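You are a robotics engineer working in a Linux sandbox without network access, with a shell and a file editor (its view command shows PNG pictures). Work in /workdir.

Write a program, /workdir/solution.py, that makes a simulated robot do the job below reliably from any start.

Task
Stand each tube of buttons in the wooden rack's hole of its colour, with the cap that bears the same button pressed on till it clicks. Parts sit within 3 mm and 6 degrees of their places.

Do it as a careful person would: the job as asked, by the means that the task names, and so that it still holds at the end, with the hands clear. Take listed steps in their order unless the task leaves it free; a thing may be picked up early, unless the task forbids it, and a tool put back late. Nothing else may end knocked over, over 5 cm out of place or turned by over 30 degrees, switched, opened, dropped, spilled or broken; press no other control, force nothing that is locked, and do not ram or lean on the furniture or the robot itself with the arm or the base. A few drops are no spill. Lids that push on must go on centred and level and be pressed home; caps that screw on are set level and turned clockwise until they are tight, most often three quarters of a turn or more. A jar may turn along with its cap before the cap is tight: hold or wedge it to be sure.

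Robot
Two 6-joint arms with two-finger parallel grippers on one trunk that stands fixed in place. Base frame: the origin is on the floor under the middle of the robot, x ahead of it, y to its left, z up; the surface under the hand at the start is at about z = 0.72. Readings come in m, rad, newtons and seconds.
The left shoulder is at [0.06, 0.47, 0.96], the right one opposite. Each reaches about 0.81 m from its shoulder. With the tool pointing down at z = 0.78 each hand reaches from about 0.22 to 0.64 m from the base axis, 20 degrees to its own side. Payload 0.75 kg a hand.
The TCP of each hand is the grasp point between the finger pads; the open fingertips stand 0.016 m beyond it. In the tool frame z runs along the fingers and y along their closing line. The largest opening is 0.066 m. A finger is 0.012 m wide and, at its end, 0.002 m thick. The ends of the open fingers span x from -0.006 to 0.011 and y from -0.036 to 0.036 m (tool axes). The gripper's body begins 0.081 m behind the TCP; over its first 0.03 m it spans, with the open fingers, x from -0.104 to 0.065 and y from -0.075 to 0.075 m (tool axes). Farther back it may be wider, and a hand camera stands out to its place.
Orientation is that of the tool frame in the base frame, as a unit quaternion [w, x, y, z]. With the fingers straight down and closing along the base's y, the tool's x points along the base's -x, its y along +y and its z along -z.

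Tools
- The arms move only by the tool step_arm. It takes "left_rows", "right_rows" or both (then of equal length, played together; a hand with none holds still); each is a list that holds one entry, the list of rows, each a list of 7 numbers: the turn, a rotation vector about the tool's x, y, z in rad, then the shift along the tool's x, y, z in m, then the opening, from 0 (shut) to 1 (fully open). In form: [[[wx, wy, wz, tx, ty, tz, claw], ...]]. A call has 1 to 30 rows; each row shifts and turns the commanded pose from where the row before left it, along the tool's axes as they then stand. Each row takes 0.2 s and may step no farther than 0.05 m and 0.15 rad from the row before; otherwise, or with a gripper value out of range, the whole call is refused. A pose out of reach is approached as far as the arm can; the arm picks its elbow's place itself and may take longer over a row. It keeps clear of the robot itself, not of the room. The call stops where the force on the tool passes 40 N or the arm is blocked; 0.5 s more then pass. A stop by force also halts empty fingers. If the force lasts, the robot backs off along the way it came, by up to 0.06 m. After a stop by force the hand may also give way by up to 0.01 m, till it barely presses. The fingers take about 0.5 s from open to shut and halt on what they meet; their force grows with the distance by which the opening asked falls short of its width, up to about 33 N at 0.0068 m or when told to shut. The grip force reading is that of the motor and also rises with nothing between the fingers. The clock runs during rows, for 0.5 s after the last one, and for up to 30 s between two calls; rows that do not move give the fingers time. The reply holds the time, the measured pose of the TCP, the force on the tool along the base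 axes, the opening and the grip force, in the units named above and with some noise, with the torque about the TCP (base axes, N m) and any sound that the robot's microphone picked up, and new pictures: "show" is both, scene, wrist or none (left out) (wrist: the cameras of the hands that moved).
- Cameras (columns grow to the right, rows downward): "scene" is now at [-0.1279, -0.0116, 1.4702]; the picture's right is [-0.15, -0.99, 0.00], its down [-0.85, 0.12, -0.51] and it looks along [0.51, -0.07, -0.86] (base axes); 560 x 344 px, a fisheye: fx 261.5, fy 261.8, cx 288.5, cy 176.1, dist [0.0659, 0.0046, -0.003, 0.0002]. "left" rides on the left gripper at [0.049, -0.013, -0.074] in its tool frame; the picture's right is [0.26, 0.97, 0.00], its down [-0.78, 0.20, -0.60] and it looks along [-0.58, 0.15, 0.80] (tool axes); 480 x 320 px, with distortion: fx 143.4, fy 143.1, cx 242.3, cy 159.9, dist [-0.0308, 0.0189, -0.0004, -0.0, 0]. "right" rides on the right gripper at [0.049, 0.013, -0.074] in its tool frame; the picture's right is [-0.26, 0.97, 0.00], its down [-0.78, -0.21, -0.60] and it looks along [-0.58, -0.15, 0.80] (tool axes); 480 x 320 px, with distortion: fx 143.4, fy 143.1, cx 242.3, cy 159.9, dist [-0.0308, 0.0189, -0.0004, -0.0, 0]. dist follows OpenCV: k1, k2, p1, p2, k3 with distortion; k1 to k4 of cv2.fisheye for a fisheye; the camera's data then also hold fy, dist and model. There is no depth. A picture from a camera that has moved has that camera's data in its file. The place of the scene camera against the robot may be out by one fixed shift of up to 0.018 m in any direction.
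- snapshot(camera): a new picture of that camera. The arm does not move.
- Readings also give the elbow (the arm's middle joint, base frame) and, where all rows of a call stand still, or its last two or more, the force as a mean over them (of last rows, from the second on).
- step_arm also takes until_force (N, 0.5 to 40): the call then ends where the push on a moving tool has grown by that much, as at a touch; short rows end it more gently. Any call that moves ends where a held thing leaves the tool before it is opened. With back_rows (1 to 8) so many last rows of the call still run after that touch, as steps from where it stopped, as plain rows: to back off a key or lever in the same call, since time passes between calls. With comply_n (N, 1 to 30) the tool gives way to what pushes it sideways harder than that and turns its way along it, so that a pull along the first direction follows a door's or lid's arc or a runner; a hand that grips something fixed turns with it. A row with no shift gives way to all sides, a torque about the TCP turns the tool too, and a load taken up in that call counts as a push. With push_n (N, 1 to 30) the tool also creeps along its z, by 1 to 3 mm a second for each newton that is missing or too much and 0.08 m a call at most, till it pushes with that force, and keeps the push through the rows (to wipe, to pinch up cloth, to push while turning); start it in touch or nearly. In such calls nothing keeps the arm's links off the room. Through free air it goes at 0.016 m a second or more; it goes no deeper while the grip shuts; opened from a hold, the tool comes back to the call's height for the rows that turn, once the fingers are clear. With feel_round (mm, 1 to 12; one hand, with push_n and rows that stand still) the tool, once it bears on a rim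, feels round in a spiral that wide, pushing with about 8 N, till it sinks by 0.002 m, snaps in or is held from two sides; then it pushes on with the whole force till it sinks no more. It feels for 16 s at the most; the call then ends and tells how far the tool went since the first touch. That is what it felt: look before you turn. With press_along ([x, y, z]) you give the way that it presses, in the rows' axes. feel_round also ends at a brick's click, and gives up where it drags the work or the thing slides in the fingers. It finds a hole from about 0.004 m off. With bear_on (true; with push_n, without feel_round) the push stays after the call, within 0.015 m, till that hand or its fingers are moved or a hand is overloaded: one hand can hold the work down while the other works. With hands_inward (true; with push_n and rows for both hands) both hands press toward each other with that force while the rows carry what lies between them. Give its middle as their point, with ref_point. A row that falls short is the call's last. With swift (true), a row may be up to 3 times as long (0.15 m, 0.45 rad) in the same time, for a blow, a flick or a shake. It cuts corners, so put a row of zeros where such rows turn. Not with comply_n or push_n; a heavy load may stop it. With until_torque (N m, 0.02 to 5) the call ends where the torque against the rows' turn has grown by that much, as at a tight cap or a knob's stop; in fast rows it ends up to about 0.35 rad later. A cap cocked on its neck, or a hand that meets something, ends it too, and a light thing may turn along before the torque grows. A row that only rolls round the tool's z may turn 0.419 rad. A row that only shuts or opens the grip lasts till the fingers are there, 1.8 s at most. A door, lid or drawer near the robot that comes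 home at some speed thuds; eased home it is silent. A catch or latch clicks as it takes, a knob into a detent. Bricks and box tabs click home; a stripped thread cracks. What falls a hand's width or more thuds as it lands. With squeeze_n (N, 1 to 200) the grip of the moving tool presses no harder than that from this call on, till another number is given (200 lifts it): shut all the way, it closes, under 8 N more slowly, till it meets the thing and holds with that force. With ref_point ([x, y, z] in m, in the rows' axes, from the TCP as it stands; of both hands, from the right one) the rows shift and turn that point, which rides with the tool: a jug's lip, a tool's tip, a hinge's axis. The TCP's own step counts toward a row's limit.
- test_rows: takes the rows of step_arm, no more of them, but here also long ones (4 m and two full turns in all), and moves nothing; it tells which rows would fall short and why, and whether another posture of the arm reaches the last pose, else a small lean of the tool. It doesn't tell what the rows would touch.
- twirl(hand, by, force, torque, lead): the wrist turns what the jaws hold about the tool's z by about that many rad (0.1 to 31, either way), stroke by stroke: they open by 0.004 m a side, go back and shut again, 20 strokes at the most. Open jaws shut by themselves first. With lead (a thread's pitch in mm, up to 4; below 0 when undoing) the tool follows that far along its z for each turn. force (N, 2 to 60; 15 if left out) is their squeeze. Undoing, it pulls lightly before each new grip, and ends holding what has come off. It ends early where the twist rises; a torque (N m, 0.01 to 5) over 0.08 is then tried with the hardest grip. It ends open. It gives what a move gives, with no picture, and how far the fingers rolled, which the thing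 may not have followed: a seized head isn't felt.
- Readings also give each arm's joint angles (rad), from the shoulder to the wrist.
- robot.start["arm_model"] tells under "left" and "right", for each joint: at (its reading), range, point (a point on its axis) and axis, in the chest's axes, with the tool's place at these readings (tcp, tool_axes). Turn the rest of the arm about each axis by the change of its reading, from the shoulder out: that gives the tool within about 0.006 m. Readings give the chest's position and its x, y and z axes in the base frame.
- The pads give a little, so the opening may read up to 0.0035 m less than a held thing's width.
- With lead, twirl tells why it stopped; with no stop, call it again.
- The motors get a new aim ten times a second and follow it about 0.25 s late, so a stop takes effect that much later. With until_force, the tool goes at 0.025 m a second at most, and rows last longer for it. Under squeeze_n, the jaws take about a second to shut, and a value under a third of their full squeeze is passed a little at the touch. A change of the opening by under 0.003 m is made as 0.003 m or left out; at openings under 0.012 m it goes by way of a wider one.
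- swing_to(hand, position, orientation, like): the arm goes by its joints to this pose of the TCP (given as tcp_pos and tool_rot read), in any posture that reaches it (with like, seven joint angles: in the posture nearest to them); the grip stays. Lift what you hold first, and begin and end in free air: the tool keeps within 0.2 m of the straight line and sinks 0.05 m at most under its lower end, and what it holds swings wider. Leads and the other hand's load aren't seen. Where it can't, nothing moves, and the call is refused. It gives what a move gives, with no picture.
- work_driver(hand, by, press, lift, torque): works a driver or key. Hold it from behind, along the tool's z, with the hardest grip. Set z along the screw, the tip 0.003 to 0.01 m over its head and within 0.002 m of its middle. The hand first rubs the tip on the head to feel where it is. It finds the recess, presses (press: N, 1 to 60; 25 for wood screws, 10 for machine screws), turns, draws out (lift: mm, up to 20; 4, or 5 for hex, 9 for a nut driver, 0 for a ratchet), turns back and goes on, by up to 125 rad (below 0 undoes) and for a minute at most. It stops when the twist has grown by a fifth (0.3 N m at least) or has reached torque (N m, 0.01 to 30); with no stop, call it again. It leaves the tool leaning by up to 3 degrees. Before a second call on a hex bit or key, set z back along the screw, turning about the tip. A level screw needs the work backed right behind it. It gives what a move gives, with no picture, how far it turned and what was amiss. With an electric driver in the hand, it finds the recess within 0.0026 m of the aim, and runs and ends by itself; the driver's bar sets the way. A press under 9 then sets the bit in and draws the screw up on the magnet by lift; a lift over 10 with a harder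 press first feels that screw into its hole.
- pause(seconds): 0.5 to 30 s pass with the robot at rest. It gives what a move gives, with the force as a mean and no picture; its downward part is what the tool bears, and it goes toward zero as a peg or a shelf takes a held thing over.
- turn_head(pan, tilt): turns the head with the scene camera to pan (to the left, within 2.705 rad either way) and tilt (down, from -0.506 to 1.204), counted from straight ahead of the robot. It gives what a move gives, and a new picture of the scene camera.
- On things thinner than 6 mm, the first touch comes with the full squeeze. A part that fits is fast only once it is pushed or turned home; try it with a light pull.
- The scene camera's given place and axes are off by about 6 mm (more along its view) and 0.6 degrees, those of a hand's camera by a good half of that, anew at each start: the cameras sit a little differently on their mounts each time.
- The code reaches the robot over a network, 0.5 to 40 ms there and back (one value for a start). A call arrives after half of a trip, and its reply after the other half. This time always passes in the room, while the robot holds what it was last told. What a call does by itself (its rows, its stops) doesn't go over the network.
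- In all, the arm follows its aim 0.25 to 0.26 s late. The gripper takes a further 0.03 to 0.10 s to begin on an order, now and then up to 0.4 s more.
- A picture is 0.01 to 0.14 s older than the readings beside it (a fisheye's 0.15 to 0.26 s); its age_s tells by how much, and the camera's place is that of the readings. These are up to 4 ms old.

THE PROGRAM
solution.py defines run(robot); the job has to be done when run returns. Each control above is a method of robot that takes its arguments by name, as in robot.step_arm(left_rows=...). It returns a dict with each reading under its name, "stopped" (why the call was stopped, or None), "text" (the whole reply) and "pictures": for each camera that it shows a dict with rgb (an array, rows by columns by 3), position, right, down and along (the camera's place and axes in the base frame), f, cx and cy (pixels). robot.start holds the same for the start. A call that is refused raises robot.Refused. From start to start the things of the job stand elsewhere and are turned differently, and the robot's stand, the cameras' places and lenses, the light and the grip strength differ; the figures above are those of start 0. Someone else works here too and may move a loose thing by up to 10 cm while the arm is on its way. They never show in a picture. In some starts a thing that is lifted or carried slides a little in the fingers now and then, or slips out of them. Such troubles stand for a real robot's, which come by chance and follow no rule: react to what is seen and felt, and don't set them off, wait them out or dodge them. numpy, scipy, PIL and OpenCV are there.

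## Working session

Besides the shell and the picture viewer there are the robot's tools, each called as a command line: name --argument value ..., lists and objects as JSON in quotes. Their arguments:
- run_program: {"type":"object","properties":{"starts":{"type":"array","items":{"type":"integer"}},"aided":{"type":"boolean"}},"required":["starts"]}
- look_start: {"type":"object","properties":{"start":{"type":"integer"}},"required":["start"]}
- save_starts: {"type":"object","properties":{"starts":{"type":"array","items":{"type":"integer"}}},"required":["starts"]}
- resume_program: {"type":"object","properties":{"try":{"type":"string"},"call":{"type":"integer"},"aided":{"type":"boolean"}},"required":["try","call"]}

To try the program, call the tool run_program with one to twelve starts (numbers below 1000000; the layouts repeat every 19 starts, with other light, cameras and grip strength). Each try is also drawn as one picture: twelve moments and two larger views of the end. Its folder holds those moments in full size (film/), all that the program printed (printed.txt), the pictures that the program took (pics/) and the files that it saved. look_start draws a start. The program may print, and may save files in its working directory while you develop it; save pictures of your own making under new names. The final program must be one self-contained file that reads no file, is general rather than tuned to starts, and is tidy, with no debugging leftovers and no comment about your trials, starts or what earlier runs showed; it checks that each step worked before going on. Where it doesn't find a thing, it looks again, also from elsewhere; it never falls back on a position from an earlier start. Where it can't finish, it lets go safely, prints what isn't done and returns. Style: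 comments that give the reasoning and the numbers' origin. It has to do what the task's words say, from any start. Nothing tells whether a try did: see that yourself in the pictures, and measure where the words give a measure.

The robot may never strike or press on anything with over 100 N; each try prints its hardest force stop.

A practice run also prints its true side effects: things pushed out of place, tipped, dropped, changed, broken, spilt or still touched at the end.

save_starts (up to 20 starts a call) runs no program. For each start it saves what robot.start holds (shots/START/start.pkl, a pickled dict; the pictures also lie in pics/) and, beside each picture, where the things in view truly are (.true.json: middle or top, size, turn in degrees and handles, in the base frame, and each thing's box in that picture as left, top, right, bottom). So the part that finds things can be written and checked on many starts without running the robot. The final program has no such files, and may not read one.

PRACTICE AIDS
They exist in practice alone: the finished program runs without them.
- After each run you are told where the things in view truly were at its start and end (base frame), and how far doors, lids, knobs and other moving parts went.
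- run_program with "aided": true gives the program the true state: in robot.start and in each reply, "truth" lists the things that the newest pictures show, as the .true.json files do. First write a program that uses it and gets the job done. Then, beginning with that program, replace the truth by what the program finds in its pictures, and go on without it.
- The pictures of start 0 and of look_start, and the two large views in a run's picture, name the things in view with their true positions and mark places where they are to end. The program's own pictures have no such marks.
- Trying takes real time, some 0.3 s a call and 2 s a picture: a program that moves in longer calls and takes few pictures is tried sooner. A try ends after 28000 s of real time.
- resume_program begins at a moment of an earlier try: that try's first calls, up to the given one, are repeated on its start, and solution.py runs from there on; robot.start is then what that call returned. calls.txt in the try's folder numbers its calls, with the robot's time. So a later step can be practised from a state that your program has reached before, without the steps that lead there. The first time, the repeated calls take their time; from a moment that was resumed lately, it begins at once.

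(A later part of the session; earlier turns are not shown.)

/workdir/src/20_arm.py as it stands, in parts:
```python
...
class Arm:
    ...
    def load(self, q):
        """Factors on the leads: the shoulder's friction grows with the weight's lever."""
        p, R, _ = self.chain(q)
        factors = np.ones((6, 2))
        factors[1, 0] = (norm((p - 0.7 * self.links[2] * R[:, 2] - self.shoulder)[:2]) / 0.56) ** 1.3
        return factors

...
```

```bash
cd /workdir && cat src/20_arm.py
```

```text
# ---------------------------------------------------------------------- an arm
JOINTS = [0, 1, 3, 4, 5, 6]     # the third of the seven readings is not a joint
OPEN = 0.066
STIFFNESS = np.array([100, 135, 220, 55, 55, 55])   # N m/rad: motor torque over its lag


class Stopped(Trouble):
    """The robot ended a move early."""


class Arm:
    """Kinematics of one arm, and moves to true poses that allow for the joints' friction."""

    def __init__(self, job, side):
        start = job.robot.start
        model, chest = start["arm_model"][side], np.array(start["chest position"])
        self.job, self.side = job, side
        self.zero = np.array(model["at"])[JOINTS]
        self.range = np.array(model["range"])[JOINTS]
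        self.points = np.array(model["point"])[JOINTS] + chest
        self.axes = unit(np.array(model["axis"])[JOINTS])
        self.tcp = np.array(model["tcp"]) + chest
        self.tool = Rotation.from_matrix(np.array(model["tool_axes"]).T).as_matrix()
        self.shoulder = self.points[1]
        self.sign = np.sign(self.shoulder[1])
        self.links = np.linalg.norm(np.diff([*self.points[[1, 2, 4]], self.tcp], axis=0), axis=1)
        self.shape, rates = slopes(lambda e: self.angles(*self.chain(self.zero + e)[:2]), 6)
        self.sense = np.sign(np.diag(rates))
        view = View(start["pictures"][side])
        self.eye = self.tool.T @ (view.c - self.tcp), self.tool.T @ view.R
        # Its errors in the job's calibration: 6 joint zeros, the foot's shift and turn,
        # the camera's shift and turn on its mount.
        first = 3 if side == "left" else 21
        self.errors = slice(first, first + 18)
        self.q = self.zero.copy()
        self.aim = self.zero.copy()         # the joint angles last commanded
        self.sent = self.tcp, self.tool     # the same as a pose, which the rows go on from
        self.gap = self.opening = OPEN
        self.force = np.zeros(3)
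        self.way = np.zeros(6)              # the way each joint last turned
        # How far the aim must lead each joint to turn it down or up (rad), learnt as it moves.
        self.lead = np.array([[-3, 3], [-32, 11], [-6, 7], [-4, 4], [-8, 1], [-5, 5]]) * 1e-3

    def chain(self, q):
        """TCP, tool axes and Jacobian of the flawless arm."""
        R, t, axes, points = np.eye(3), np.zeros(3), [], []
        for axis, point, turn in zip(self.axes, self.points, q - self.zero):
            axes.append(R @ axis)
            points.append(R @ point + t)
            R = R @ rot(axis * turn)
            t = points[-1] - R @ point
        p = R @ self.tcp + t
        return p, R @ self.tool, np.vstack([np.cross(axes, p - np.array(points)).T, np.transpose(axes)])

    def angles(self, p, R):
        """Swing, rise, elbow, roll, bend and twist of the flawless arm; NaN out of reach."""
        z, (upper, fore, hand) = R[..., 2], self.links
        w = p - hand * z - self.shoulder
        d = np.linalg.norm(w, axis=-1)
        with np.errstate(invalid="ignore"):
            elbow = np.arccos((d * d - upper ** 2 - fore ** 2) / (2 * upper * fore))
        swing = np.arctan2(w[..., 1], w[..., 0])
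        rise = np.arcsin(w[..., 2] / d) + np.arctan2(fore * np.sin(elbow), upper + fore * np.cos(elbow))
        level = np.stack([np.cos(swing), np.sin(swing), 0 * swing], -1)
        forearm = np.cos(rise - elbow)[..., None] * level + np.sin(rise - elbow)[..., None] * UP
        hinge, wrist = np.cross(UP, level), np.cross(forearm, z)
        roll = np.arctan2((np.cross(hinge, wrist) * forearm).sum(-1), (hinge * wrist).sum(-1))
        twist = np.arctan2((wrist * R[..., 0]).sum(-1), (wrist * R[..., 1]).sum(-1))
        return np.stack([swing, rise, elbow, roll, np.arccos((forearm * z).sum(-1)), twist], -1)

    def true(self, q, e=None):
        e = self.job.state[self.errors] if e is None else e
        p, R, J = self.chain(q + e[:6])
        Q = rot(e[9:12])
        return self.shoulder + Q @ (p - self.shoulder) + e[6:9], Q @ R, J

    def pose(self):
        return self.true(self.q)[:2]

    def where(self, point):
        p, R = self.pose()
        return p + R @ point

    def camera(self, q, e):
        p, R, _ = self.true(q, e)
        return p + R @ (self.eye[0] + e[12:15]), R @ rot(e[15:18]) @ self.eye[1]

    def solve(self, p, R):
        """Joint readings that truly give these poses; NaN for those out of reach."""
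        e = self.job.state[self.errors]
        Q = rot(e[9:12])
        angles = self.angles(self.shoulder + (p - self.shoulder - e[6:9]) @ Q, Q.T @ R)
        q = (self.zero + self.sense * (angles - self.shape) - e[:6] + np.pi) % (2 * np.pi) - np.pi
        inside = (q > self.range[:, 0] + 0.05) & (q < self.range[:, 1] - 0.05)
        return np.where(inside.all(-1, keepdims=True), q, np.nan)

    def reach(self, p, R):
        q = self.solve(p, R)
        if np.isnan(q).any():
            raise Trouble(f"the {self.side} arm cannot reach {np.round(p, 3)}")
        return q

    def read(self, reply):
        """Take in the readings; the TCP's are finer than the joints', so it corrects them."""
        q = np.array(reply[self.side + "_joint angles"])[JOINTS]
        p, _, J = self.chain(q)
        self.q = q + np.linalg.pinv(J[:3]) @ (reply[self.side + "_tcp_pos"] - p)
        self.gap = reply[self.side + "_finger_gap"]
        self.force = np.array(reply[self.side + "_ft_force"])

    def bearing(self, p):
        return np.arctan2(p[1] - self.shoulder[1], p[0] - self.shoulder[0])

    def load(self, q):
        """Factors on the leads: the shoulder's friction grows with the weight's lever."""
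        p, R, _ = self.chain(q)
        factors = np.ones((6, 2))
        factors[1, 0] = (norm((p - 0.7 * self.links[2] * R[:, 2] - self.shoulder)[:2]) / 0.56) ** 1.3
        return factors

    def led(self, q, way):
        """The aim at which the joints, turning the given ways, come to rest at q."""
        lead = self.lead * self.load(q)
        return q + lead.mean(1) + way * (lead[:, 1] - lead[:, 0]) / 2

    def send(self, aims):
        """Command these joint angles, one to a row, split where a row would be too long."""
        rows, claw = [], float(self.opening / OPEN)
        for aim in aims:
            (p0, R0), (p1, R1) = self.sent, self.chain(aim)[:2]
            turn = rotvec(R0.T @ R1)
            n = int(max(norm(p1 - p0) / 0.048, norm(turn) / 0.145)) + 1
            rows += [[*(turn / n).tolist(), *((R0 @ rot(turn * k / n)).T @ (p1 - p0) / n).tolist(), claw]
                     for k in range(n)]
            self.sent, self.aim = (p1, R1), aim
        for k in range(0, len(rows), 30):
            reply = self.job.call("step_arm", **{self.side + "_rows": [rows[k:k + 30]]})
            if reply["stopped"]:
                self.aim, self.sent = self.q.copy(), self.chain(self.q)[:2]
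                raise Stopped(reply["stopped"])

    def follow(self, path, learn=True):
        """Drag the joints along a path: each aim leads its joint in the way that it turns."""
        aims, start, was = [], self.q, self.q.copy()
        self.way = np.zeros(6)
        for q in path:
            turning = np.abs(q - was) > 0.0012      # less than this the joints do not resolve
            self.way[turning] = np.sign(q - was)[turning]
            was[turning] = q[turning]
            aims.append(self.led(was, self.way))
        self.send(aims)
        if learn:
            steady = (path[-1] - [start, *path][max(len(path) - 3, 0)]) * self.way > 0.004
            for j in np.nonzero(steady & (np.abs(self.q - start) > 0.008))[0]:
                k = int(self.way[j] > 0)
                seen = (self.aim - self.q)[j] / self.load(self.q)[j, k]
                self.lead[j, k] += 0.15 * np.clip(seen - self.lead[j, k], -0.008, 0.008)

    def move(self, p, R, step=0.02, learn=True):
        """Go straight to a pose at `step` metres a row, easing in so as not to overshoot."""
        p0, R0 = self.pose()
        turn = rotvec(R @ R0.T)
        n = int(max(norm(p - p0) / step, norm(turn) / (4 * step))) + 1
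        parts = np.r_[1:n, [n - 0.4, n - 0.1] if step > 0.008 else [], n] / n
        self.follow([self.reach(p0 + k * (p - p0), rot(k * turn) @ R0) for k in parts], learn)

    def swing(self, p, R):
        """Go to a pose by the joints, so that the wrist never straightens, at an even height."""
        q0, q1, z0 = self.q, self.reach(p, R), self.pose()[0][2]
        n = int((np.abs(q1 - q0) / [0.06, 0.06, 0.09, 0.11, 0.11, 0.11]).max()) + 3
        path = []
        for k in 0.5 - 0.5 * np.cos(np.arange(1, n + 1) / n * np.pi):
            q = q0 + k * (q1 - q0)
            here, axes, _ = self.true(q)
            even = self.solve(at(here, z0 + k * (p[2] - z0)), axes)
            path.append(q if np.isnan(even).any() else even)
        self.follow(path)

    def settle(self, target, R, point, across=0.001, upright=0.003):
        """Correct till `point` (in the tool's axes) is at the target, within the tolerances."""
        for _ in range(5):
            here, axes, J = self.true(self.q)
            miss = np.r_[target - here - axes @ point, rotvec(R @ axes.T)]
            if norm(miss[:2]) < across and abs(miss[2]) < upright and norm(miss[3:]) < 0.025:
                return
            # The big joints stick at steps of about 2 mrad. Those that are within a step stay
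            # put, and the wrist makes up for them at the cost of a fraction of a degree.
            J[:3] += np.cross(J[3:].T, axes @ point).T
            weight = np.array([1, 1, across / upright, 0.03, 0.03, 0.03])
            use = np.abs(np.linalg.solve(J, miss)) > [0.0016, 0.003, 0.003, 0, 0, 0.008]
            turn = np.zeros(6)
            turn[use] = np.linalg.lstsq(J[:, use] * weight[:, None], miss * weight, rcond=None)[0]
            way = np.sign(turn) * (np.abs(turn) > 0.001)
            # A joint that fell short is already at the end of its dead band: push on from there.
            aim = np.where(way == self.way, self.aim + 0.7 * turn, self.led(self.q + turn, way))
            self.way = np.where(way == 0, self.way, way)
            self.send([np.where(way == 0, self.aim, aim)])

    def lower(self, xy, R, point, z, gain, most, force=0):
        """Bring `point` down the plumb line at xy towards the height z, yielding its height
        after each small step. Where it is held up, press harder by `gain` newtons a step.

        An aim that merely lay deeper would also push outwards, as the joints differ in
        stiffness; so each joint is given the lag that makes its share of a plumb force."""
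        fix, now, step = np.zeros(6), self.where(point)[2], 0 if force else 0.0028
        for _ in range(25):
            q = self.reach(at(xy, now - step) - R @ point, R)
            J = self.true(q)[2]
            rising = J[2] + np.cross(J[3:].T, R @ point)[:, 2]
            way = np.clip(np.linalg.solve(J, -np.eye(6)[2]) / 0.5, -1, 1)
            self.send([self.led(q, way) + fix - force * rising / STIFFNESS])
            was, now = now, self.where(point)[2]
            yield now
            fix = np.clip(fix + 0.5 * (self.reach(at(xy, now) - R @ point, R) - self.q), -0.015, 0.015)
            if was - now < 0.0008:
                force, step = force + gain, 0.0005
            if now < z or force > most:
                return

    def relax(self):
        """Stop pressing, without moving."""
        self.way = np.zeros(6)
        self.send([self.led(self.q, self.way)])

    def grip(self, opening):
        self.opening = min(opening, OPEN)
        self.send([self.aim] * 2)
```

```bash
cd /workdir && cat src/30_rack.py
```

```text
# ------------------------------------------------- calibration against the rack
HOLE, PATCH, LABEL, RIM, STRIP = range(5)
# Blur moves each kind of edge by a part of a pixel, most where a thin white strip makes it.
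EDGE_BIAS = np.array([-0.36, -0.12, -0.44, -0.11, -0.65])


def rack_outline():
    """Points on the edges of the rack's top, normals to their lighter side, and their kinds."""
    rows = []

    def line(a, b, n, kind, count):
        z = 0.0 if kind == RIM else 0.00055     # the label's thickness
        rows.extend((*np.add(a, np.subtract(b, a) * t), z, *n, 0, kind)
                    for t in (np.arange(count) + 0.5) / count)

    for u in HOLE_U:
        for a in np.arange(24) * np.pi / 12:
            n = np.cos(a), np.sin(a)
            rows.append((u + HOLE_R * n[0], HOLE_V + HOLE_R * n[1], -0.0003, *n, 0, HOLE))
        u += 0.0004
        line((u - 0.018, -0.028), (u + 0.018, -0.028), (0, -1), PATCH, 6)
        line((u - 0.018, -0.0148), (u + 0.018, -0.0148), (0, 1), STRIP, 6)
        for s in (-1, 1):
            line((u + s * 0.0206, -0.025), (u + s * 0.0206, -0.018), (s, 0), PATCH, 3)
    line((-0.18, -0.0132), (0.18, -0.0132), (0, -1), LABEL, 40)
    line((-0.18, -0.0389), (0.18, -0.0389), (0, 1), LABEL, 40)
    line((-0.185, 0.0418), (0.185, 0.0418), (0, 1), RIM, 60)
    for s in (-1, 1):
        line((s * 0.1845, -0.035), (s * 0.1845, -0.016), (-s, 0), LABEL, 5)
        line((s * 0.1893, -0.005), (s * 0.1893, 0.038), (s, 0), RIM, 10)
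    rows = np.array(rows)
    return rows[:, :3], rows[:, 3:6], rows[:, 6].astype(int)


RACK_X, RACK_N, RACK_KIND = rack_outline()


def rack_level(colours, kind):
    """Holes differ from wood in red, patches from white in their weakest colour, wood in blue."""
    kind = kind.reshape((-1,) + (1,) * (colours.ndim - 2))
    return np.where(kind == HOLE, colours[..., 0],
                    np.where((kind == PATCH) | (kind == STRIP), colours.min(-1), colours[..., 2]))


def search_rack(view, c, R, spread):
    """Random search, ever narrower, for the shift and turn of the camera (against the rack,
    with covariance `spread`) at which the rack's edges have most contrast."""
    keep = np.nonzero((RACK_KIND != STRIP) & ((np.arange(len(RACK_KIND)) % 2 == 0) | (RACK_N[:, 1] == 0))
                      & ((RACK_KIND != PATCH) | (RACK_N[:, 1] == 0)))[0]
    X, N = RACK_X[keep].astype(np.float32), RACK_N[keep].astype(np.float32)
    logs = np.log(cv2.GaussianBlur(view.rgb, (0, 0), 1.0) + 12)
    logs = np.stack([logs[..., 0], logs.min(2), logs[..., 2]])
    logs[:, ~view.free] = np.nan
    logs = np.pad(logs, ((0, 0), (1, 1), (1, 1)), constant_values=np.nan)
    layer, top = np.array([0, 1, 2, 2, 1])[RACK_KIND[keep]], np.array(logs.shape[:0:-1]) - 1
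    rng, root, best = np.random.default_rng(0), np.linalg.cholesky(spread), np.zeros((1, 6))
    wide = np.sqrt(np.trace(spread[3:, 3:])) > 0.02
    for scale, apart in ((1.2, 0.006), (0.5, 0.005), (0.25, 0.004), (0.12, 0.003), (0.06, 0.002))[::1 if wide else 2]:
        count = (8000 if scale > 1 else 2000) if wide else 400
        y = best[rng.integers(len(best), size=count)] + scale * rng.normal(size=(count, 6)) @ root.T
        y[:len(best)] = best
        Rs = (Rotation.from_rotvec(y[:, 3:]).as_matrix() @ R).astype(np.float32)
        cs, sides = (c + y[:, None, :3]).astype(np.float32), []
        for s in (apart, -apart):
            uv = np.clip(view.pixels((X + s * N - cs) @ Rs) + 1.5, 0, top).astype(int)
            sides.append(logs[layer, uv[..., 1], uv[..., 0]])
        # An edge counts for a contrast of up to 30 % and against the pose when under 8 %.
        score = np.nansum(np.clip(sides[0] - sides[1], -0.3, 0.3) - 0.08, 1)
        score -= 0.1 * (np.linalg.solve(root, y.T) ** 2).sum(0)
        best = y[np.argsort(-score)[:12]]
    return best[0]


def fit_rack(view, c, R, spread):
    """Shift and turn of the camera against the rack, and their information; None if no match."""
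    y = np.r_[search_rack(view, c, R, spread), np.zeros(5)]
    prior = np.eye(11) / 0.2 ** 2       # the five edge biases vary by 0.2 pixels
    prior[:6, :6] = np.linalg.inv(spread)

    def project(X, y):
        return view.pixels((X - c - y[:3]) @ (rot(y[3:6]) @ R))

    for reach in (3, 2, 1.5, 1.2):
        uv, n, scale = normals(lambda X: project(X, y), RACK_X, np.cross(UP, RACK_N), RACK_N)
        # Where a millimetre is under a quarter of a pixel, neighbouring edges run together.
        k = np.nonzero(view.sees(uv) & (scale > 0.25))[0]
        if len(k) < 40:
            return None
        edge, contrast, near = find_edges(view, uv[k], n[k], reach, lambda f: rack_level(f, RACK_KIND[k]))
        found = near & (contrast > 7)
        expected, k, edge = len(k), k[found], edge[found]
        y, info, r = robust_fit(
            lambda y: ((project(RACK_X[k], y) - edge) * n[k]).sum(1) + (EDGE_BIAS + y[6:])[RACK_KIND[k]],
            y, prior, reach / 4, 0.45)
    good = np.abs(r) < 0.5
    view.match = good.sum(), expected
    if good.sum() < max(35, 0.5 * expected):
        return None
    info = info[:6, :6] - info[:6, 6:] @ np.linalg.solve(info[6:, 6:] + prior[6:, 6:], info[6:, :6])
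    return y[:6], info


def fit_fingertips(view, arm, e, spread):
    """The camera's shift and turn on its mount, from the outline of the two fingertips."""
    # Corners of a tip's outline: x, y beyond the finger's inner face, z.
    corners = np.array([[11.2, 5.65, 4], [8.85, 0, 16], [-1.3, -0.1, 16], [-6.8, 1.3, 0]]) * 1e-3
    X, T = [], []
    for s in (-1, 1):
        V = (corners + [0, arm.gap / 2, 0]) * [1, s, 1]
        X += [V[i] + t * (V[i + 1] - V[i]) for i in range(3) for t in np.linspace(0.2, 0.85, 6)]
        T += [s * (V[i + 1] - V[i]) for i in range(3) for _ in range(6)]
    X, T = np.array(X), np.array(T)

    def project(X, y):
        return view.pixels((X - arm.eye[0] - e[:3] - y[:3]) @ (rot(e[3:] + y[3:]) @ arm.eye[1]))

    uv = project(X, np.zeros(6))
    n = unit(project(X + 0.01 * T, np.zeros(6)) - uv)[:, ::-1] * [-1, 1]
    logs = np.log(cv2.GaussianBlur(view.rgb.max(2), (0, 0), 1.0) + 10)
    shifts = np.stack(np.meshgrid(*[np.arange(-12, 13) * 0.001] * 3), -1).reshape(-1, 3)
    uv = project(X - shifts[:, None], np.zeros(6))
    score = np.clip(sample(logs, uv + 2 * n) - sample(logs, uv - 2 * n), -0.6, 0.6).sum(1)
    y = np.r_[shifts[score.argmax()], 0, 0, 0]
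    for reach in (2.5, 1.5):
        edge, contrast, near = find_edges(view, project(X, y), n, reach, lambda f: f.max(-1))
        k = near & (contrast > 12)
        y, info, r = robust_fit(lambda y: ((project(X[k], y) - edge[k]) * n[k]).sum(1),
                                y, np.linalg.inv(spread), reach / 3, 1.0)
    return (y, info) if (np.abs(r) < 0.7).sum() >= 26 else None


def finger_hull(gap, s, grow=0.0):
    """Corners of a finger in the tool's axes: a wedge that widens towards the gripper's body."""
    sections = ((0.016, -0.002, 0.009, 0.002), (-0.01, -0.009, 0.015, 0.012),
                (-0.035, -0.015, 0.021, 0.019), (-0.062, -0.021, 0.026, 0.024))
    return np.array([[x, s * (gap / 2 + y), z + grow] for z, back, front, thick in sections
                     for x in (back - grow, front + grow) for y in (-grow, thick + grow)])


class Robot:
    """The two arms with their cameras, calibrated against the rack as the work goes on."""

    def __init__(self, robot):
        self.robot = robot
        self.arms = [Arm(self, "left"), Arm(self, "right")]
        # The state is the rack's x, y and heading, then each arm's errors (see Arm). The spreads
        # follow the data sheet: degrees in the wrist, millimetres at the TCP and on the mount.
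        arm = [0.015] * 3 + [0.06, 0.06, 0.03] + [0.010] * 3 + [0.006] * 3 + [0.004] * 3 + [0.005] * 3
        self.state = np.zeros(39)
        self.spread = np.diag(np.r_[0.012, 0.012, 0.03, arm, arm] ** 2)
        self.heard = ""

    def call(self, name, **arguments):
        reply = getattr(self.robot, name)(**arguments)
        for arm in self.arms:
            if arm.side + "_joint angles" in reply:
                arm.read(reply)
        self.heard += "".join(line for line in reply.get("text", "").splitlines() if line.startswith("heard"))
        return reply

    def rack(self, state=None):
        x, y, heading = (self.state if state is None else state)[:3]
        return np.array([x, y, RACK_TOP]), rot([0, 0, heading])

    def hole(self, k):
        o, Q = self.rack()
        return o + Q @ [HOLE_U[k], HOLE_V, 0]

    def look(self, arm):
        """A picture from the hand at rest, placed by the calibration, with the fingers masked."""
        view = View(self.call("snapshot", camera=arm.side)["pictures"][arm.side])
        view.arm, view.q, view.gap = arm, arm.q.copy(), arm.gap
        self.place(view)
        for s in (-1, 1):
            view.hide(view.tcp + finger_hull(arm.gap, s, 0.0008) @ view.tool.T, 2)
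        return view

    def place(self, view):
        view.c, view.R = view.arm.camera(view.q, self.state[view.arm.errors])
        view.tcp, view.tool, _ = view.arm.true(view.q)

    def absorb(self, miss, which, noise, info):
        """Iterated Kalman update. `miss(state)` is the measured less the predicted value, with
        information `info`, blurred by the covariance `noise`; it depends on the entries `which`."""
        gain = info @ np.linalg.inv(np.eye(len(info)) + noise @ info)
        before, x = self.state, self.state.copy()
        pick = np.eye(len(x))[:, which]
        for _ in range(3):
            r, J = slopes(lambda e: miss(x + pick @ e), len(which))
            H = -J @ pick.T
            K = self.spread @ H.T @ gain @ np.linalg.inv(np.eye(len(r)) + H @ self.spread @ H.T @ gain)
            x = before + K @ (r + H @ (x - before))
        self.state, self.spread = x, self.spread - K @ H @ self.spread
        self.spread = (self.spread + self.spread.T) / 2

    def see_fingertips(self, view):
        which = np.arange(39)[view.arm.errors][12:]
        e, spread = self.state[which], self.spread[np.ix_(which, which)]
        fit = fit_fingertips(view, view.arm, e, spread)
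        if fit is None:
            return False
        y, info = fit
        seen = e + y + np.linalg.pinv(info, 1e-9) @ np.linalg.solve(spread, y)     # less the prior's pull
        self.absorb(lambda x: seen - x[which], which, np.diag([0.0005] * 3 + [0.002] * 3) ** 2, info)
        return True

    def see_rack(self, view):
        """Match the rack in a hand's picture and improve the calibration by it."""
        arm = view.arm
        which = np.r_[0:3, arm.errors]
        pick = np.eye(39)[:, which]

        def camera(state):
            (c, R), (o, Q) = arm.camera(view.q, state[arm.errors]), self.rack(state)
            return Q.T @ (c - o), Q.T @ R

        def change(a, b):
            return np.r_[a[0] - b[0], rotvec(a[1] @ b[1].T)]

        c, R = camera(self.state)
        H = slopes(lambda e: change(camera(self.state + pick @ e), (c, R)), len(which))[1] @ pick.T
        noise = np.diag([0.0004] * 3 + [0.002] * 3) ** 2        # what the arm's model leaves out
        spread = H @ self.spread @ H.T + noise
        fit = fit_rack(view, c, R, spread)
        if fit is None:
            return False
        y, info = fit
        view.fix = y
        y = y + np.linalg.pinv(info, 1e-9) @ np.linalg.solve(spread, y)
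        self.absorb(lambda x: change((c + y[:3], rot(y[3:]) @ R), camera(x)), which, noise, info)
        self.place(view)
        return True
```

```bash
cd /workdir && cat src/50_plan.py src/60_job.py
```

```text
# -------------------------------------------------------------------- planning
LEANS = np.arange(-4, 9) * 0.1          # of the fingers from the plumb; alike at pick and place
TURNS = np.arange(-11, 12) * np.pi / 12     # of the lean's heading from the arm's own
POSES = np.array([[tool_axes(turn, lean) for turn in TURNS] for lean in LEANS])
DECK_FRONT, DECK_TOP = 0.178, 0.833     # the robot's own deck, as test_rows keeps the hand off it
CLEAR = 0.840                           # above the capped tubes in the rack
PLAY = 0.014                            # how much wider than a thing the fingers come at it


def hand_points(gap):
    """Points a centimetre apart on the fingers, the camera and the gripper's body (tool axes)."""
    def block(*spans):
        axes = [np.linspace(a, b, int((b - a) / 0.011) + 2) if a < b else [a] for a, b in spans]
        return np.stack(np.meshgrid(*axes), -1).reshape(-1, 3)

    parts = [block((-0.104, 0.065), (-0.075, 0.075), (-0.081, -0.081)),
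             block((0.065, 0.065), (-0.075, 0.075), (-0.12, -0.092)),
             block((0.035, 0.067), (-0.03, 0.03), (-0.068, -0.068))]
    for s in (-1, 1):
        V = finger_hull(gap, s).reshape(4, 4, 3)
        V = np.concatenate([V, (V[:, 1:2] + V[:, 3:]) / 2], 1)
        parts += [V[:-1] + t * np.diff(V, axis=0) for t in (0, 0.25, 0.5, 0.75)]
    return np.vstack([part.reshape(-1, 3) for part in parts])


def hold_point(kind, lean):
    """Where on the pads' middle line a thing is held, and how high above its foot that is.

    A tube is held near its top, so that the hand stays above the others. A cap is held at
    half its height, with the lowest corner of the fingertips 2 mm above the table."""
    if kind == "tube":
        return np.array([0.003, 0, 0.002]), TUBE_H - 0.015
    return np.array([0.0035, 0, 0.016 - (0.006 - 0.0054 * abs(np.sin(lean))) / np.cos(lean)]), CAP_H / 2


def grasp_foot(kind, lean):
    """The foot of an upright thing in the axes of the tool that holds it at this lean."""
    point, height = hold_point(kind, lean)
    return point - height * tool_axes(0, lean).T @ UP


def clearance(X, posts, rack):
    """Least distance of each set of points X from the upright posts (x, y, radius, top),
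    from the rack and from the deck. All stand on the table, so the way down is as free."""
    def solid(side, above):
        return np.where((side > 0) & (above > 0), np.hypot(side, above), np.maximum(side, above)).min(-1)

    side = np.abs((X - rack[0]) @ rack[1])[..., :2] - RACK_HALF
    least = np.minimum(solid(side.max(-1), X[..., 2] - RACK_TOP),
                       solid(X[..., 0] - DECK_FRONT, X[..., 2] - DECK_TOP))
    for x, y, radius, top in posts:
        least = np.minimum(least, solid(np.hypot(X[..., 0] - x, X[..., 1] - y) - radius, X[..., 2] - top))
    return least


def strain(q):
    """Cost of postures. With the elbow nearly straight, friction reads as a force near the
    40 N stop; with the wrist nearly straight, its two rolling joints spin."""
    cost = (6 * np.maximum(1.15 - q[..., 2], 0) ** 2 + 15 * np.maximum(0.6 - q[..., 4], 0) ** 2
            + 0.05 * (q[..., 3] ** 2 + q[..., 5] ** 2) + 10 * np.maximum(q[..., 2] - 2.6, 0))
    return np.where((q[..., 2] > 0.55) & (q[..., 4] > 0.28), cost, np.inf)


def pose_costs(arm, kind, feet, gap, posts, rack, leans=LEANS):
    """For each lean, the cost and the tool axes of the best way to have a thing's foot
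    at the first of `feet`, and to bring it to the others on the way."""
    rows = [np.abs(LEANS - lean).argmin() for lean in leans]
    R = rot([0, 0, arm.bearing(feet[0])]) @ POSES[rows]
    offset = -np.einsum("ltij,lj->lti", R, np.array([grasp_foot(kind, lean) for lean in leans]))
    cost = np.max([strain(arm.solve(foot + offset, R)) for foot in feet], 0)
    cost += 0.1 * TURNS ** 2 + (np.asarray(leans)[:, None] - 0.3) ** 2
    ok = np.isfinite(cost)
    near = [post for post in posts if norm(post[:2] - feet[0][:2]) < 0.17]
    X = (feet[0] + offset[ok])[:, None] + hand_points(gap) @ R[ok].transpose(0, 2, 1)
    room = clearance(X.astype(np.float32), near, rack)
    cost[ok] += np.where(room > 0.002, 4 * np.maximum(1 - room / 0.014, 0) ** 2, np.inf)
    best = cost.argmin(1)
    return cost.min(1), R[np.arange(len(rows)), best]


# --------------------------------------------------------------------- the job
HOLE_DEPTH = 0.030
MOUTH = RACK_TOP - HOLE_DEPTH + TUBE_H      # the top of a tube in the rack
CAP_DEPTH = 0.010                           # how far a cap goes over its tube
# Where else to try if a part will not go in: along and across the fingers' lean. The pads
# centre it across, so the error along is the likelier one.
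SEARCH = np.array([[0, 0], [0, 0], [2, 0], [-2, 0], [0, 2], [0, -2], [4, 0], [-4, 0], [0, 0]]) * 1e-3


class Thing:
    """A tube or a cap, and what is known of it."""

    def __init__(self, colour, kind):
        self.colour, self.kind, self.name = colour, kind, f"{colour} {kind}"
        self.radius, self.height = (TUBE_R, TUBE_H) if kind == "tube" else (CAP_R, CAP_H)
        self.xy = None          # on the table; None if not known
        self.done = False
        self.tries = 0


class Job(Sight):
    def posts(self, but=None):
        """Everything that stands on the table or in the rack: x, y, radius, top."""
        posts = list(self.clutter)
        for thing in self.things:
            if thing.done:
                posts.append([*self.home(thing)[:2], thing.radius + 0.001,
                              MOUTH + (thing.kind == "cap") * 0.009])
            elif thing.xy is not None:
                posts.append([*thing.xy, thing.radius, TABLE + thing.height + 0.003 * (thing.kind == "cap")])
            else:
                continue
            if thing is but or (but and thing.done and thing.colour == but.colour):
                posts.pop()
        return np.array(posts).reshape(-1, 4)

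    def home(self, thing):
        """Where its foot belongs."""
        return at(self.hole(self.order.index(thing.colour)),
                  RACK_TOP - HOLE_DEPTH if thing.kind == "tube" else MOUTH - CAP_DEPTH)

    def costs(self, arm, thing, foot, leans=LEANS):
        """Costs of the leans at which an arm can take it from this place or leave it there."""
        play = PLAY if foot[2] < TABLE + 0.005 else PLAY / 2
        return pose_costs(arm, thing.kind, [foot, at(foot, CLEAR)], 2 * thing.radius + play,
                          self.posts(thing), self.rack(), leans)

    def spots(self, thing):
        """Free places in front of the rack, to hand a thing over to the other arm."""
        o, Q = self.rack()
        grid = np.array([o + Q @ [u, v, 0] for u in np.arange(-0.26, 0.27, 0.02)
                         for v in np.arange(-0.18, -0.085, 0.015)])
        posts = self.posts(thing)
        room = np.min(np.linalg.norm(grid[:, None, :2] - posts[:, :2], axis=2) - posts[:, 2], 1, initial=1)
        merit = np.minimum(room, 0.06) - 0.1 * np.abs(grid[:, 1]) - np.maximum(0.27 - grid[:, 0], 0)
        chosen = []
        for k in np.argsort(-merit):
            if room[k] > 0.035 and grid[k, 0] > DECK_FRONT + 0.045 and len(chosen) < 8 \
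                    and all(norm(grid[k, :2] - spot[:2]) > 0.04 for spot in chosen):
                chosen.append(at(grid[k], TABLE))
        return chosen

    def plan(self, thing, relay):
        """Cost, arm, lean and goal of the best next carry: home, or to a spot on the way."""
        take = [self.costs(arm, thing, at(thing.xy, TABLE))[0] for arm in self.arms]
        leave = [self.costs(arm, thing, self.home(thing))[0] for arm in self.arms]
        plans = [(np.add(take, leave), None)]
        for spot in self.spots(thing) if relay else []:
            there = [self.costs(arm, thing, spot)[0] for arm in self.arms]
            plans.append((np.add(take, there) + np.add(there, leave).min() + 1.5, spot))
        cost, spot = min(plans, key=lambda plan: plan[0].min())
        k, lean = np.unravel_index(cost.argmin(), cost.shape)
        return cost.min(), self.arms[k], LEANS[lean], spot

    def stance(self, arm, thing, foot, lean):
        cost, R = self.costs(arm, thing, foot, [lean])
        if not np.isfinite(cost[0]):
            raise Trouble(f"no room for the {arm.side} hand with the {thing.name}")
        return R[0]

    def rise(self, arm, z):
        p, R = arm.pose()
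        if p[2] < z - 0.004:
            arm.move(at(p, z), R)

    def park(self, arm):
        """Out of the other arm's way and the head's sight, high above the table's end."""
        p = np.array([0.33, 0.42 * arm.sign, 1.02])
        if norm(arm.pose()[0] - p) > 0.04:
            self.rise(arm, CLEAR + 0.03)
            arm.swing(p, tool_axes(arm.bearing(p), 0))

    def go(self, arm, p, R):
        """Over everything to a pose above the table."""
        self.park(self.arms[arm is self.arms[0]])
        self.rise(arm, min(p[2], CLEAR + 0.03))
        arm.swing(p, R)

    def pick(self, arm, thing, lean):
        """Take a thing off the table; gives its foot in the tool's axes."""
        foot, R = grasp_foot(thing.kind, lean), self.stance(arm, thing, at(thing.xy, TABLE), lean)
        arm.opening = OPEN
        self.go(arm, at(thing.xy - (R @ foot)[:2], CLEAR + 0.04), R)
        self.find_again(arm, thing, 0.012)
        R = self.stance(arm, thing, at(thing.xy, TABLE), lean)
        arm.opening = 2 * thing.radius + PLAY
        for above, near in ((0.04 if thing.kind == "tube" else 0.03, 0.003), (0, 0.0013)):
            target = at(thing.xy, TABLE + above)
            arm.move(target - R @ foot, R, step=0.02 if above else 0.007)
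            arm.settle(target, R, foot, near, 0.0015 + above / 8)
            self.find_again(arm, thing, 0.006 if above else 0.004)
        p, axes = arm.pose()
        held = axes.T @ (at(thing.xy, TABLE) - p) * [1, 0, 1]
        arm.grip(0)
        self.check_grip(arm, thing)
        held = self.measure_held(arm, thing, held)
        arm.move(at(p, CLEAR) - (R @ held)[2] * UP, R, step=0.015)
        self.check_grip(arm, thing)
        return self.measure_held(arm, thing, held)

    def check_grip(self, arm, thing):
        """The pads give by up to 3.5 mm, so the gap reads that much less than the thing."""
        if not -0.0045 < arm.gap - 2 * thing.radius < 0.002:
            raise Trouble(f"the {thing.name} is not in the fingers (gap {arm.gap:.4f} m)")

    def carry(self, arm, thing, held, lean, goal):
        R = self.stance(arm, thing, goal, lean)
        thing.xy = None
        self.go(arm, at(goal, CLEAR) - R @ held, R)
        self.check_grip(arm, thing)
        return R

    def release(self, arm, thing, play):
        arm.relax()
        arm.grip(2 * thing.radius + play)
        p, R = arm.pose()
        arm.move(p + 0.035 * UP, R, step=0.009)
        arm.opening = OPEN

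    def set_down(self, arm, thing, held, lean, spot):
        R = self.carry(arm, thing, held, lean, spot)
        arm.move(spot + 0.012 * UP - R @ held, R)
        held = self.measure_held(arm, thing, held)
        arm.move(spot - 0.002 * UP - R @ held, R, step=0.004, learn=False)
        thing.xy = arm.where(held)[:2]
        self.release(arm, thing, PLAY)
        self.rise(arm, CLEAR + 0.03)

    def enter(self, arm, thing, held, R, rim):
        """Find the way into the hole or onto the tube, whose edge is at the height `rim`."""
        arm.move(at(self.home(thing), rim + 0.018) - R @ held, R)
        for along, across in SEARCH:
            held = self.measure_held(arm, thing, held)
            target = at(self.home(thing), rim + 0.005) + along * np.cross(R[:, 1], UP) + across * R[:, 1]
            arm.move(target - R @ held, R, step=0.005)
            arm.settle(target, R, held, 0.0014)
            dbg('hover', (arm.where(held) - target) * 1e3)
            for z in arm.lower(target, R, held, rim - 0.005, 1.2, 5):
                dbg('feel', (arm.where(held) - target) * 1e3, arm.force)
            if z < rim - 0.005:
                return held
            arm.move(at(target, rim + 0.012) - R @ held, R, step=0.006)
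            self.check_grip(arm, thing)
        raise Trouble(f"the {thing.name} does not go in")

    def seat_tube(self, arm, tube, held, lean):
        R = self.carry(arm, tube, held, lean, self.home(tube))
        held = self.enter(arm, tube, held, R, RACK_TOP)
        home = self.home(tube)
        arm.move(at((home + arm.where(held)) / 2, home[2] + 0.001) - R @ held, R, step=0.005, learn=False)
        dbg('down', (arm.where(held) - home) * 1e3, arm.force)
        if arm.where(held)[2] > home[2] + 0.005:
            for z in arm.lower(home, R, held, home[2] + 0.004, 2, 8):
                dbg('jam', (arm.where(held) - home) * 1e3, arm.force)
        self.release(arm, tube, PLAY / 2)
        tube.done = True
        self.check_home(arm, tube)

    def click(self, arm, cap, R, point, z, most):
        """Press till the cap is heard to snap home, or `point` sinks past the height z."""
        for _ in arm.lower(self.home(cap), R, point, z, 2.5, most, 2):
            dbg('press', 0, (arm.where(point) - self.home(cap)) * 1e3, arm.force, self.heard)
            if "snap" in self.heard or arm.force[2] > 34:
                break
        return "snap" in self.heard

    def press_top(self, arm, cap, lean):
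        """Press on the cap's button with the tips of the shut fingers."""
        R, top = self.stance(arm, cap, self.home(cap), lean), self.home(cap) + (CAP_H + 0.004) * UP
        tip = np.array([0.0038 + 0.005 * np.sign(lean), 0, 0.016])      # their lowest corner
        arm.grip(0)
        arm.move(top + 0.016 * UP - R @ tip, R)
        arm.move(top + 0.004 * UP - R @ tip, R, step=0.005)
        arm.settle(top + 0.004 * UP, R, tip, 0.0015)
        for z in arm.lower(top, R, tip, top[2] - 0.012, 1, 1):
            dbg('top', (arm.where(tip) - top) * 1e3, arm.force)
        done = self.click(arm, cap, R, tip, top[2] - 0.012, 33)
        arm.relax()
        arm.move(top + 0.025 * UP - R @ tip, R, step=0.009)
        arm.opening = OPEN
        return done

    def seat_cap(self, arm, cap, held, lean):
        R = self.carry(arm, cap, held, lean, self.home(cap))
        self.heard = ""
        held = self.enter(arm, cap, held, R, MOUTH)
        done = "snap" in self.heard or self.order.index(cap.colour) % 2 and self.click(arm, cap, R, held, self.home(cap)[2] - 0.005, 15)
        self.release(arm, cap, PLAY / 2)
        if not done:
            dbg('TOP')
            self.press_top(arm, cap, lean)
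        cap.done = True
        self.check_home(arm, cap)

    def next_step(self):
        """The cheapest carry that is open; tubes first, as they are in the caps' way."""
        seated = {thing.colour for thing in self.things if thing.done}
        for kind in ("tube", "cap"):
            things = [thing for thing in self.things if thing.kind == kind and not thing.done
                      and thing.xy is not None and thing.tries < 6 and (kind == "tube" or thing.colour in seated)]
            plans = [(self.plan(thing, False), thing) for thing in things]
            if plans and min(plan[0] for plan, _ in plans) > 2.5:
                plans = [(self.plan(thing, True), thing) for thing in things]
            plans = [plan for plan in plans if np.isfinite(plan[0][0])]
            if plans:
                return min(plans, key=lambda plan: plan[0][0] + 0.5 * (plan[0][1] is not self.busy) - plan[1].handed)
        return None

    def work(self):
        self.survey()
        self.busy = None
        for thing in self.things:
            thing.handed = 0
        while True:
            step = self.next_step()
            if step is None:
                return
            (cost, arm, lean, spot), thing = step
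            dbg('PLAN', thing.name, arm.side, cost, lean, spot, thing.xy)
            self.busy = arm
            thing.tries += 1
            try:
                held = self.pick(arm, thing, lean)
                if spot is not None:
                    self.set_down(arm, thing, held, lean, spot)
                    thing.handed = 2
                elif thing.kind == "tube":
                    self.seat_tube(arm, thing, held, lean)
                else:
                    self.seat_cap(arm, thing, held, lean)
            except Trouble as trouble:
                dbg('TROUBLE', thing.name, str(trouble))
                self.recover(arm, thing)


def run(robot):
    job = Job(robot)
    job.work()
    for arm in job.arms:
        job.park(arm)
    print("not done:", [thing.name for thing in job.things if not thing.done])
```

```bash
cd /workdir && cat dev/sight_truth.py dev/hook.py dev/mkt.sh dev/s1.py dev/show.py
```

```text
class Sight(Robot):
    def __init__(self, robot):
        super().__init__(robot)
        self.things = [Thing(c, k) for k in ("tube", "cap") for c in COLOURS]
        self.order, self.clutter, self.T, self.spools = list(COLOURS), [], {}, {}
    def call(self, name, **a):
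        r = super().call(name, **a)
        self.now = {t['name']: t for t in r.get('truth', [])} if r.get('pictures') else {}
        self.T.update(self.now)
        for t in r.get('truth', []):
            if 'spool' in t['name']: self.spools[tuple(np.round(t['centre'][:2], 2))] = [*t['centre'][:2], .015, .765]
        self.clutter = list(self.spools.values())
        return r
    def tr(self, thing):
        t = self.now.get(thing.name.replace(' ', ' button '))
        return (np.array(t['centre']), t.get('tilt')) if t else (None, None)
    def sync(self, but=None):
        for th in self.things:
            c, tilt = self.tr(th)
            if c is None or th.done or th is but: continue
            ok = abs(c[2] - TABLE - th.height / 2) < .003 and (tilt or 0) < 10
            if norm(getattr(th, 'last', c) - c) > .004: dbg('SEEN', th.name, c, tilt, 'was', th.xy) if self.ready else None
            th.xy = c[:2] if ok else None; th.last = c
    def survey(self):
        self.ready = False
        for arm in self.arms: self.park(arm)
        self.call('turn_head', pan=0.05, tilt=.9); self.sync()
        r = self.T['tube rack']; self.state[:3] = *r['centre'][:2], np.radians(r['yaw']); self.spread[:3, :3] = np.diag([.0005, .0005, .005]) ** 2
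        o, Q = self.rack()
        for arm in self.arms[::-1]:
            views = [(at(o + Q @ [-arm.sign * u, v, 0], z), lean, turn) for u, v, z, lean, turn in
                     [(.10, -.03, .96, .35, 0), (.04, -.01, .89, .6, 0), (.15, -.03, .89, .1, .7), (.12, -.01, .90, .3, -.5)]]
            views += [(np.array([x, y * arm.sign, .96]), .25, 0) for x, y in ((.3, .02), (.3, .28), (.47, .40))]
            for k, (p, lean, turn) in enumerate(views):
                for _ in range(60):
                    R = tool_axes(arm.bearing(p) + turn, lean); q = arm.solve(p, R)
                    if not q[2] > .8: p[:2] -= .005 * unit(p[:2] - arm.shoulder[:2])
                    elif q[4] < .4: lean -= .03
                    else: break
                self.go(arm, p, R); v = self.look(arm); self.sync()
                f = self.see_fingertips(v) if k < 2 else None
                self.place(v); ok = self.see_rack(v)
                dbg('calib', arm.side, f, ok, getattr(v, 'match', None), np.round(getattr(v, 'fix', np.zeros(6)) * 1e3))
        self.ready = True
    def find_again(self, arm, thing, within):
        was = thing.xy; v = self.look(arm); self.see_rack(v); self.sync()
        if thing.xy is None or norm(thing.xy - was) > within: raise Trouble('moved')
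    def measure_held(self, arm, thing, held):
        v = self.look(arm); self.sync(thing); ok = self.see_rack(v); c, tilt = self.tr(thing)
        if c is not None: dbg('held', np.round((c - arm.where(held) - thing.height / 2 * UP) * 1e3, 1), tilt, arm.gap, ok)
        if c is not None:
            p, R = arm.pose(); d = R.T @ (c - arm.where(held) - thing.height / 2 * UP)
            if norm(d) > .002:
                held = held + d
                if thing.kind == 'tube' and tilt: e = np.cross(R[:, 1], UP); held = held + R.T @ e * np.sign(e @ R @ d) * .04 * np.sin(np.radians(tilt)) * (norm(d) < .006) * .5
        return held
    def check_home(self, arm, thing):
        v = self.look(arm); c, tilt = self.tr(thing); self.sync()
        dbg('HOME', thing.name, None if c is None else np.round((c - self.home(thing) - thing.height / 2 * UP) * 1e3, 1), tilt)
    def recover(self, arm, thing):
        self.look(arm); dbg('at trouble', *self.tr(thing), arm.pose()[0], arm.gap)
        if arm.opening == 0 and arm.gap > .02 and self.tr(thing)[0] is not None: raise SystemExit
        arm.grip(min(OPEN, max(arm.gap + .008, arm.opening))); self.rise(arm, CLEAR + .04); arm.opening = OPEN
        self.look(arm); self.sync()
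        for a in self.arms: self.park(a)
        self.call('snapshot', camera='scene'); self.sync(); dbg('after', *self.tr(thing))


# ---- development only: record every call ----
import pickle as _pickle, traceback as _tb, sys as _sys
_LOG = []
_OUT = []
def dbg(*a):
    _OUT.append(' '.join(str(np.round(x, 4 if np.abs(x).max() < 1.3 and x.size and np.abs(x).max() < 1.1 else 1).tolist()) if isinstance(x, np.ndarray) else ('%.4g' % x if isinstance(x, float) else str(x)) for x in a))
    _OUT[-1] = '[%d] ' % (len(_LOG) - 1) + _OUT[-1]
class _Rec:
    def __init__(s, r):
        s._r = r; s.start = r.start; s.Refused = r.Refused; s.last = r.start
        _LOG.append(('start', {}, r.start))
    def __getattr__(s, n):
        f = getattr(s._r, n)
        def g(**k):
            try:
                res = f(**k)
            except s.Refused as e:
                _LOG.append((n, k, {'refused': str(e)})); raise
            _LOG.append((n, k, res)); s.last = res
            return res
        return g
_run = run
def run(robot):
    try:
        _run(_Rec(robot))
    except BaseException:
        _OUT.append(_tb.format_exc()); raise
    finally:
        _pickle.dump(_LOG, open('log.pkl', 'wb')); open('dbg.txt', 'w').write('\n'.join(_OUT) + '\n')
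#!/bin/sh
cd /workdir; cat src/10_base.py src/20_arm.py src/30_rack.py dev/sight_truth.py src/50_plan.py src/60_job.py dev/hook.py > solution.py; python3 -m py_compile solution.py
import sys,re,glob,json,numpy as np
for f in sorted(glob.glob(f'runs/{sys.argv[1]}*/dbg.txt')):
    print(f); line=''
    for l in open(f):
        w=l.split()
        if len(w)<2: continue
        if w[1]=='PLAN':
            if line: print(line,end=' | ')
            line='%s%s%s %s%s%s:'%(w[0],w[2][:3],w[3][0].upper(),w[4][0],w[6],'' if w[7]=='None' else '>'); s=1 if w[4]=='left' else -1; n=0
        elif w[1] in('hover','touch','down') :
            v=json.loads(re.search(r' (\[.*?\])',l).group(1)); b=-s*.75; n+=w[1]=='hover'
            if w[1]=='hover': line+=' h'
            elif 0: line+=' %s(%.1f %.1f %.1f)'%(w[1][0],v[0]*np.cos(b)+v[1]*np.sin(b),-v[0]*np.sin(b)+v[1]*np.cos(b),v[2])
        elif w[1]=='feel': line+='.'
        elif w[1]=='TOP': line+=' TOP'
        elif w[1]=='SEEN': line+=' SEEN '+''.join(w[2:])
        elif w[1]=='held':
            v=json.loads(re.search(r' (\[.*?\])',l).group(1))
            if np.linalg.norm(v)>2.5: line+=' HELD'+''.join(w[2:5])+w[5]
        elif w[1]=='press': line+='p' if 'snap' not in l else 'S%s'%w[8].strip(']')
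        elif w[1]=='jam': line+='j'
        elif w[1]=='HOME': line+='' if w[-1]=='0' and w[-2]=='0.0]' else ' HOME '+''.join(w[4:])
        elif w[1]=='TROUBLE': line+=' !!'+' '.join(w[4:])[:100]
    print(line)
import sys,pickle,cv2,numpy as np,glob
# show.py run idx,idx,.. scale cols [x0,y0,x1,y1]
L=pickle.load(open(sorted(glob.glob('runs/'+sys.argv[1]+'*/log.pkl'))[-1],'rb')); s=float(sys.argv[3]); cols=int(sys.argv[4]); ims=[]
for i in map(int,sys.argv[2].split(',')):
    while not L[i][2].get('pictures'): i-=1
    for c,p in L[i][2]['pictures'].items():
        im=p['rgb'][:,:,::-1]
        if len(sys.argv)>5: x0,y0,x1,y1=map(int,sys.argv[5].split(',')); im=im[y0:y1,x0:x1]
        elif c=='scene': im=cv2.resize(im,(480,320))
        im=cv2.resize(im,None,fx=s,fy=s,interpolation=cv2.INTER_CUBIC); cv2.putText(im,str(i),(4,im.shape[0]-6),0,.6,(0,0,255),2); ims.append(im)
while len(ims)%cols: ims.append(ims[0]*0)
cv2.imwrite('view/a.png',np.vstack([np.hstack(ims[i:i+cols]) for i in range(0,len(ims),cols)]))
```

```bash
cd /workdir && cat > dev/ls.py <<'E'
import sys,pickle,glob
L=pickle.load(open(sorted(glob.glob('runs/'+sys.argv[1]+'*/log.pkl'))[-1],'rb'))
print(' '.join('%d%s'%(i,list(l[2]['pictures'])[0][0]) for i,l in enumerate(L) if l[2].get('pictures')))
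print(L[0][2].keys())
for i,l in enumerate(L):
    if l[0]=='turn_head':
        print({k:v for k,v in l[2]['pictures']['scene'].items() if k!='rgb'}); print(l[2]['truth'][:3], [t['name'] for t in l[2]['truth']]); break
E
python3 dev/ls.py 012_start11; python3 dev/show.py 012_start11 3 2.5 1 0,0,560,344
```

```text
0s 3s 5r 7r 9r 11r 13r 15r 17r 20l 22l 24l 26l 28l 30l 32l 34l 36l 40l 42l 44l 47l 56l 59l 62l 66l 68l 70l 73l 83l 86l 88l 92l 94l 96l 99l 111l 114l 116l 119l 121l 123l 126l 136l 139l 141l 144l 146l 148l 151l 161l 164l 166l 169l 171l 173l 176l 185l 188l 190l 194l 196l 198l 201l 211l 214l 217l 224l 226l 228l 231l 245l 248l 251l 256l 258l 260l 263l 281l 284l 287l 290l 292l 294l 297l 315l 318l 321l 325l 327l 329l 332l 360l 363r 367r 372r 374r 376r 379r 403r 405r 408r 412r 414r 416r 419r 449r
dict_keys(['stopped', 'text', 'time_s', 'left_tcp_pos', 'left_tool_rot', 'left_ft_force', 'left_torque', 'left_finger_gap', 'left_grip_force', 'left_joint angles', 'left_elbow', 'right_tcp_pos', 'right_tool_rot', 'right_ft_force', 'right_torque', 'right_finger_gap', 'right_grip_force', 'right_joint angles', 'right_elbow', 'chest position', 'chest axes', 'head pan, tilt', 'truth', 'pictures', 'arm_model'])
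{'position': array([-0.1168,  0.0046,  1.4813]), 'right': array([ 0.0509, -0.9987,  0.    ]), 'down': array([-0.7831, -0.0399, -0.6206]), 'along': array([ 0.6198,  0.0316, -0.7842]), 'f': 261.5, 'cx': 288.5, 'cy': 176.1, 'fy': 261.8, 'dist': array([ 0.0659,  0.0046, -0.003 ,  0.0002]), 'model': 'fisheye', 'age_s': 0.187}
[{'name': 'tube rack', 'centre': [0.391, 0.121, 0.742], 'size': [0.38, 0.084, 0.044], 'yaw': -89.0, 'tilt': 0, 'foot_top_z': [0.72, 0.764]}, {'name': 'black button tube', 'centre': [0.243, 0.288, 0.76], 'size': [0.03, 0.03, 0.08], 'yaw': 67.0, 'tilt': 0, 'foot_top_z': [0.72, 0.8]}, {'name': 'blue button tube', 'centre': [0.362, 0.483, 0.76], 'size': [0.03, 0.03, 0.08], 'yaw': 31.0, 'tilt': 0, 'foot_top_z': [0.72, 0.8]}] ['tube rack', 'black button tube', 'blue button tube', 'green button tube', 'yellow button tube', 'orange button tube', 'red button tube', 'pink button tube', 'black button cap', 'blue button cap', 'green button cap', 'yellow button cap', 'orange button cap', 'red button cap', 'pink button cap', 'sorting tub']
```

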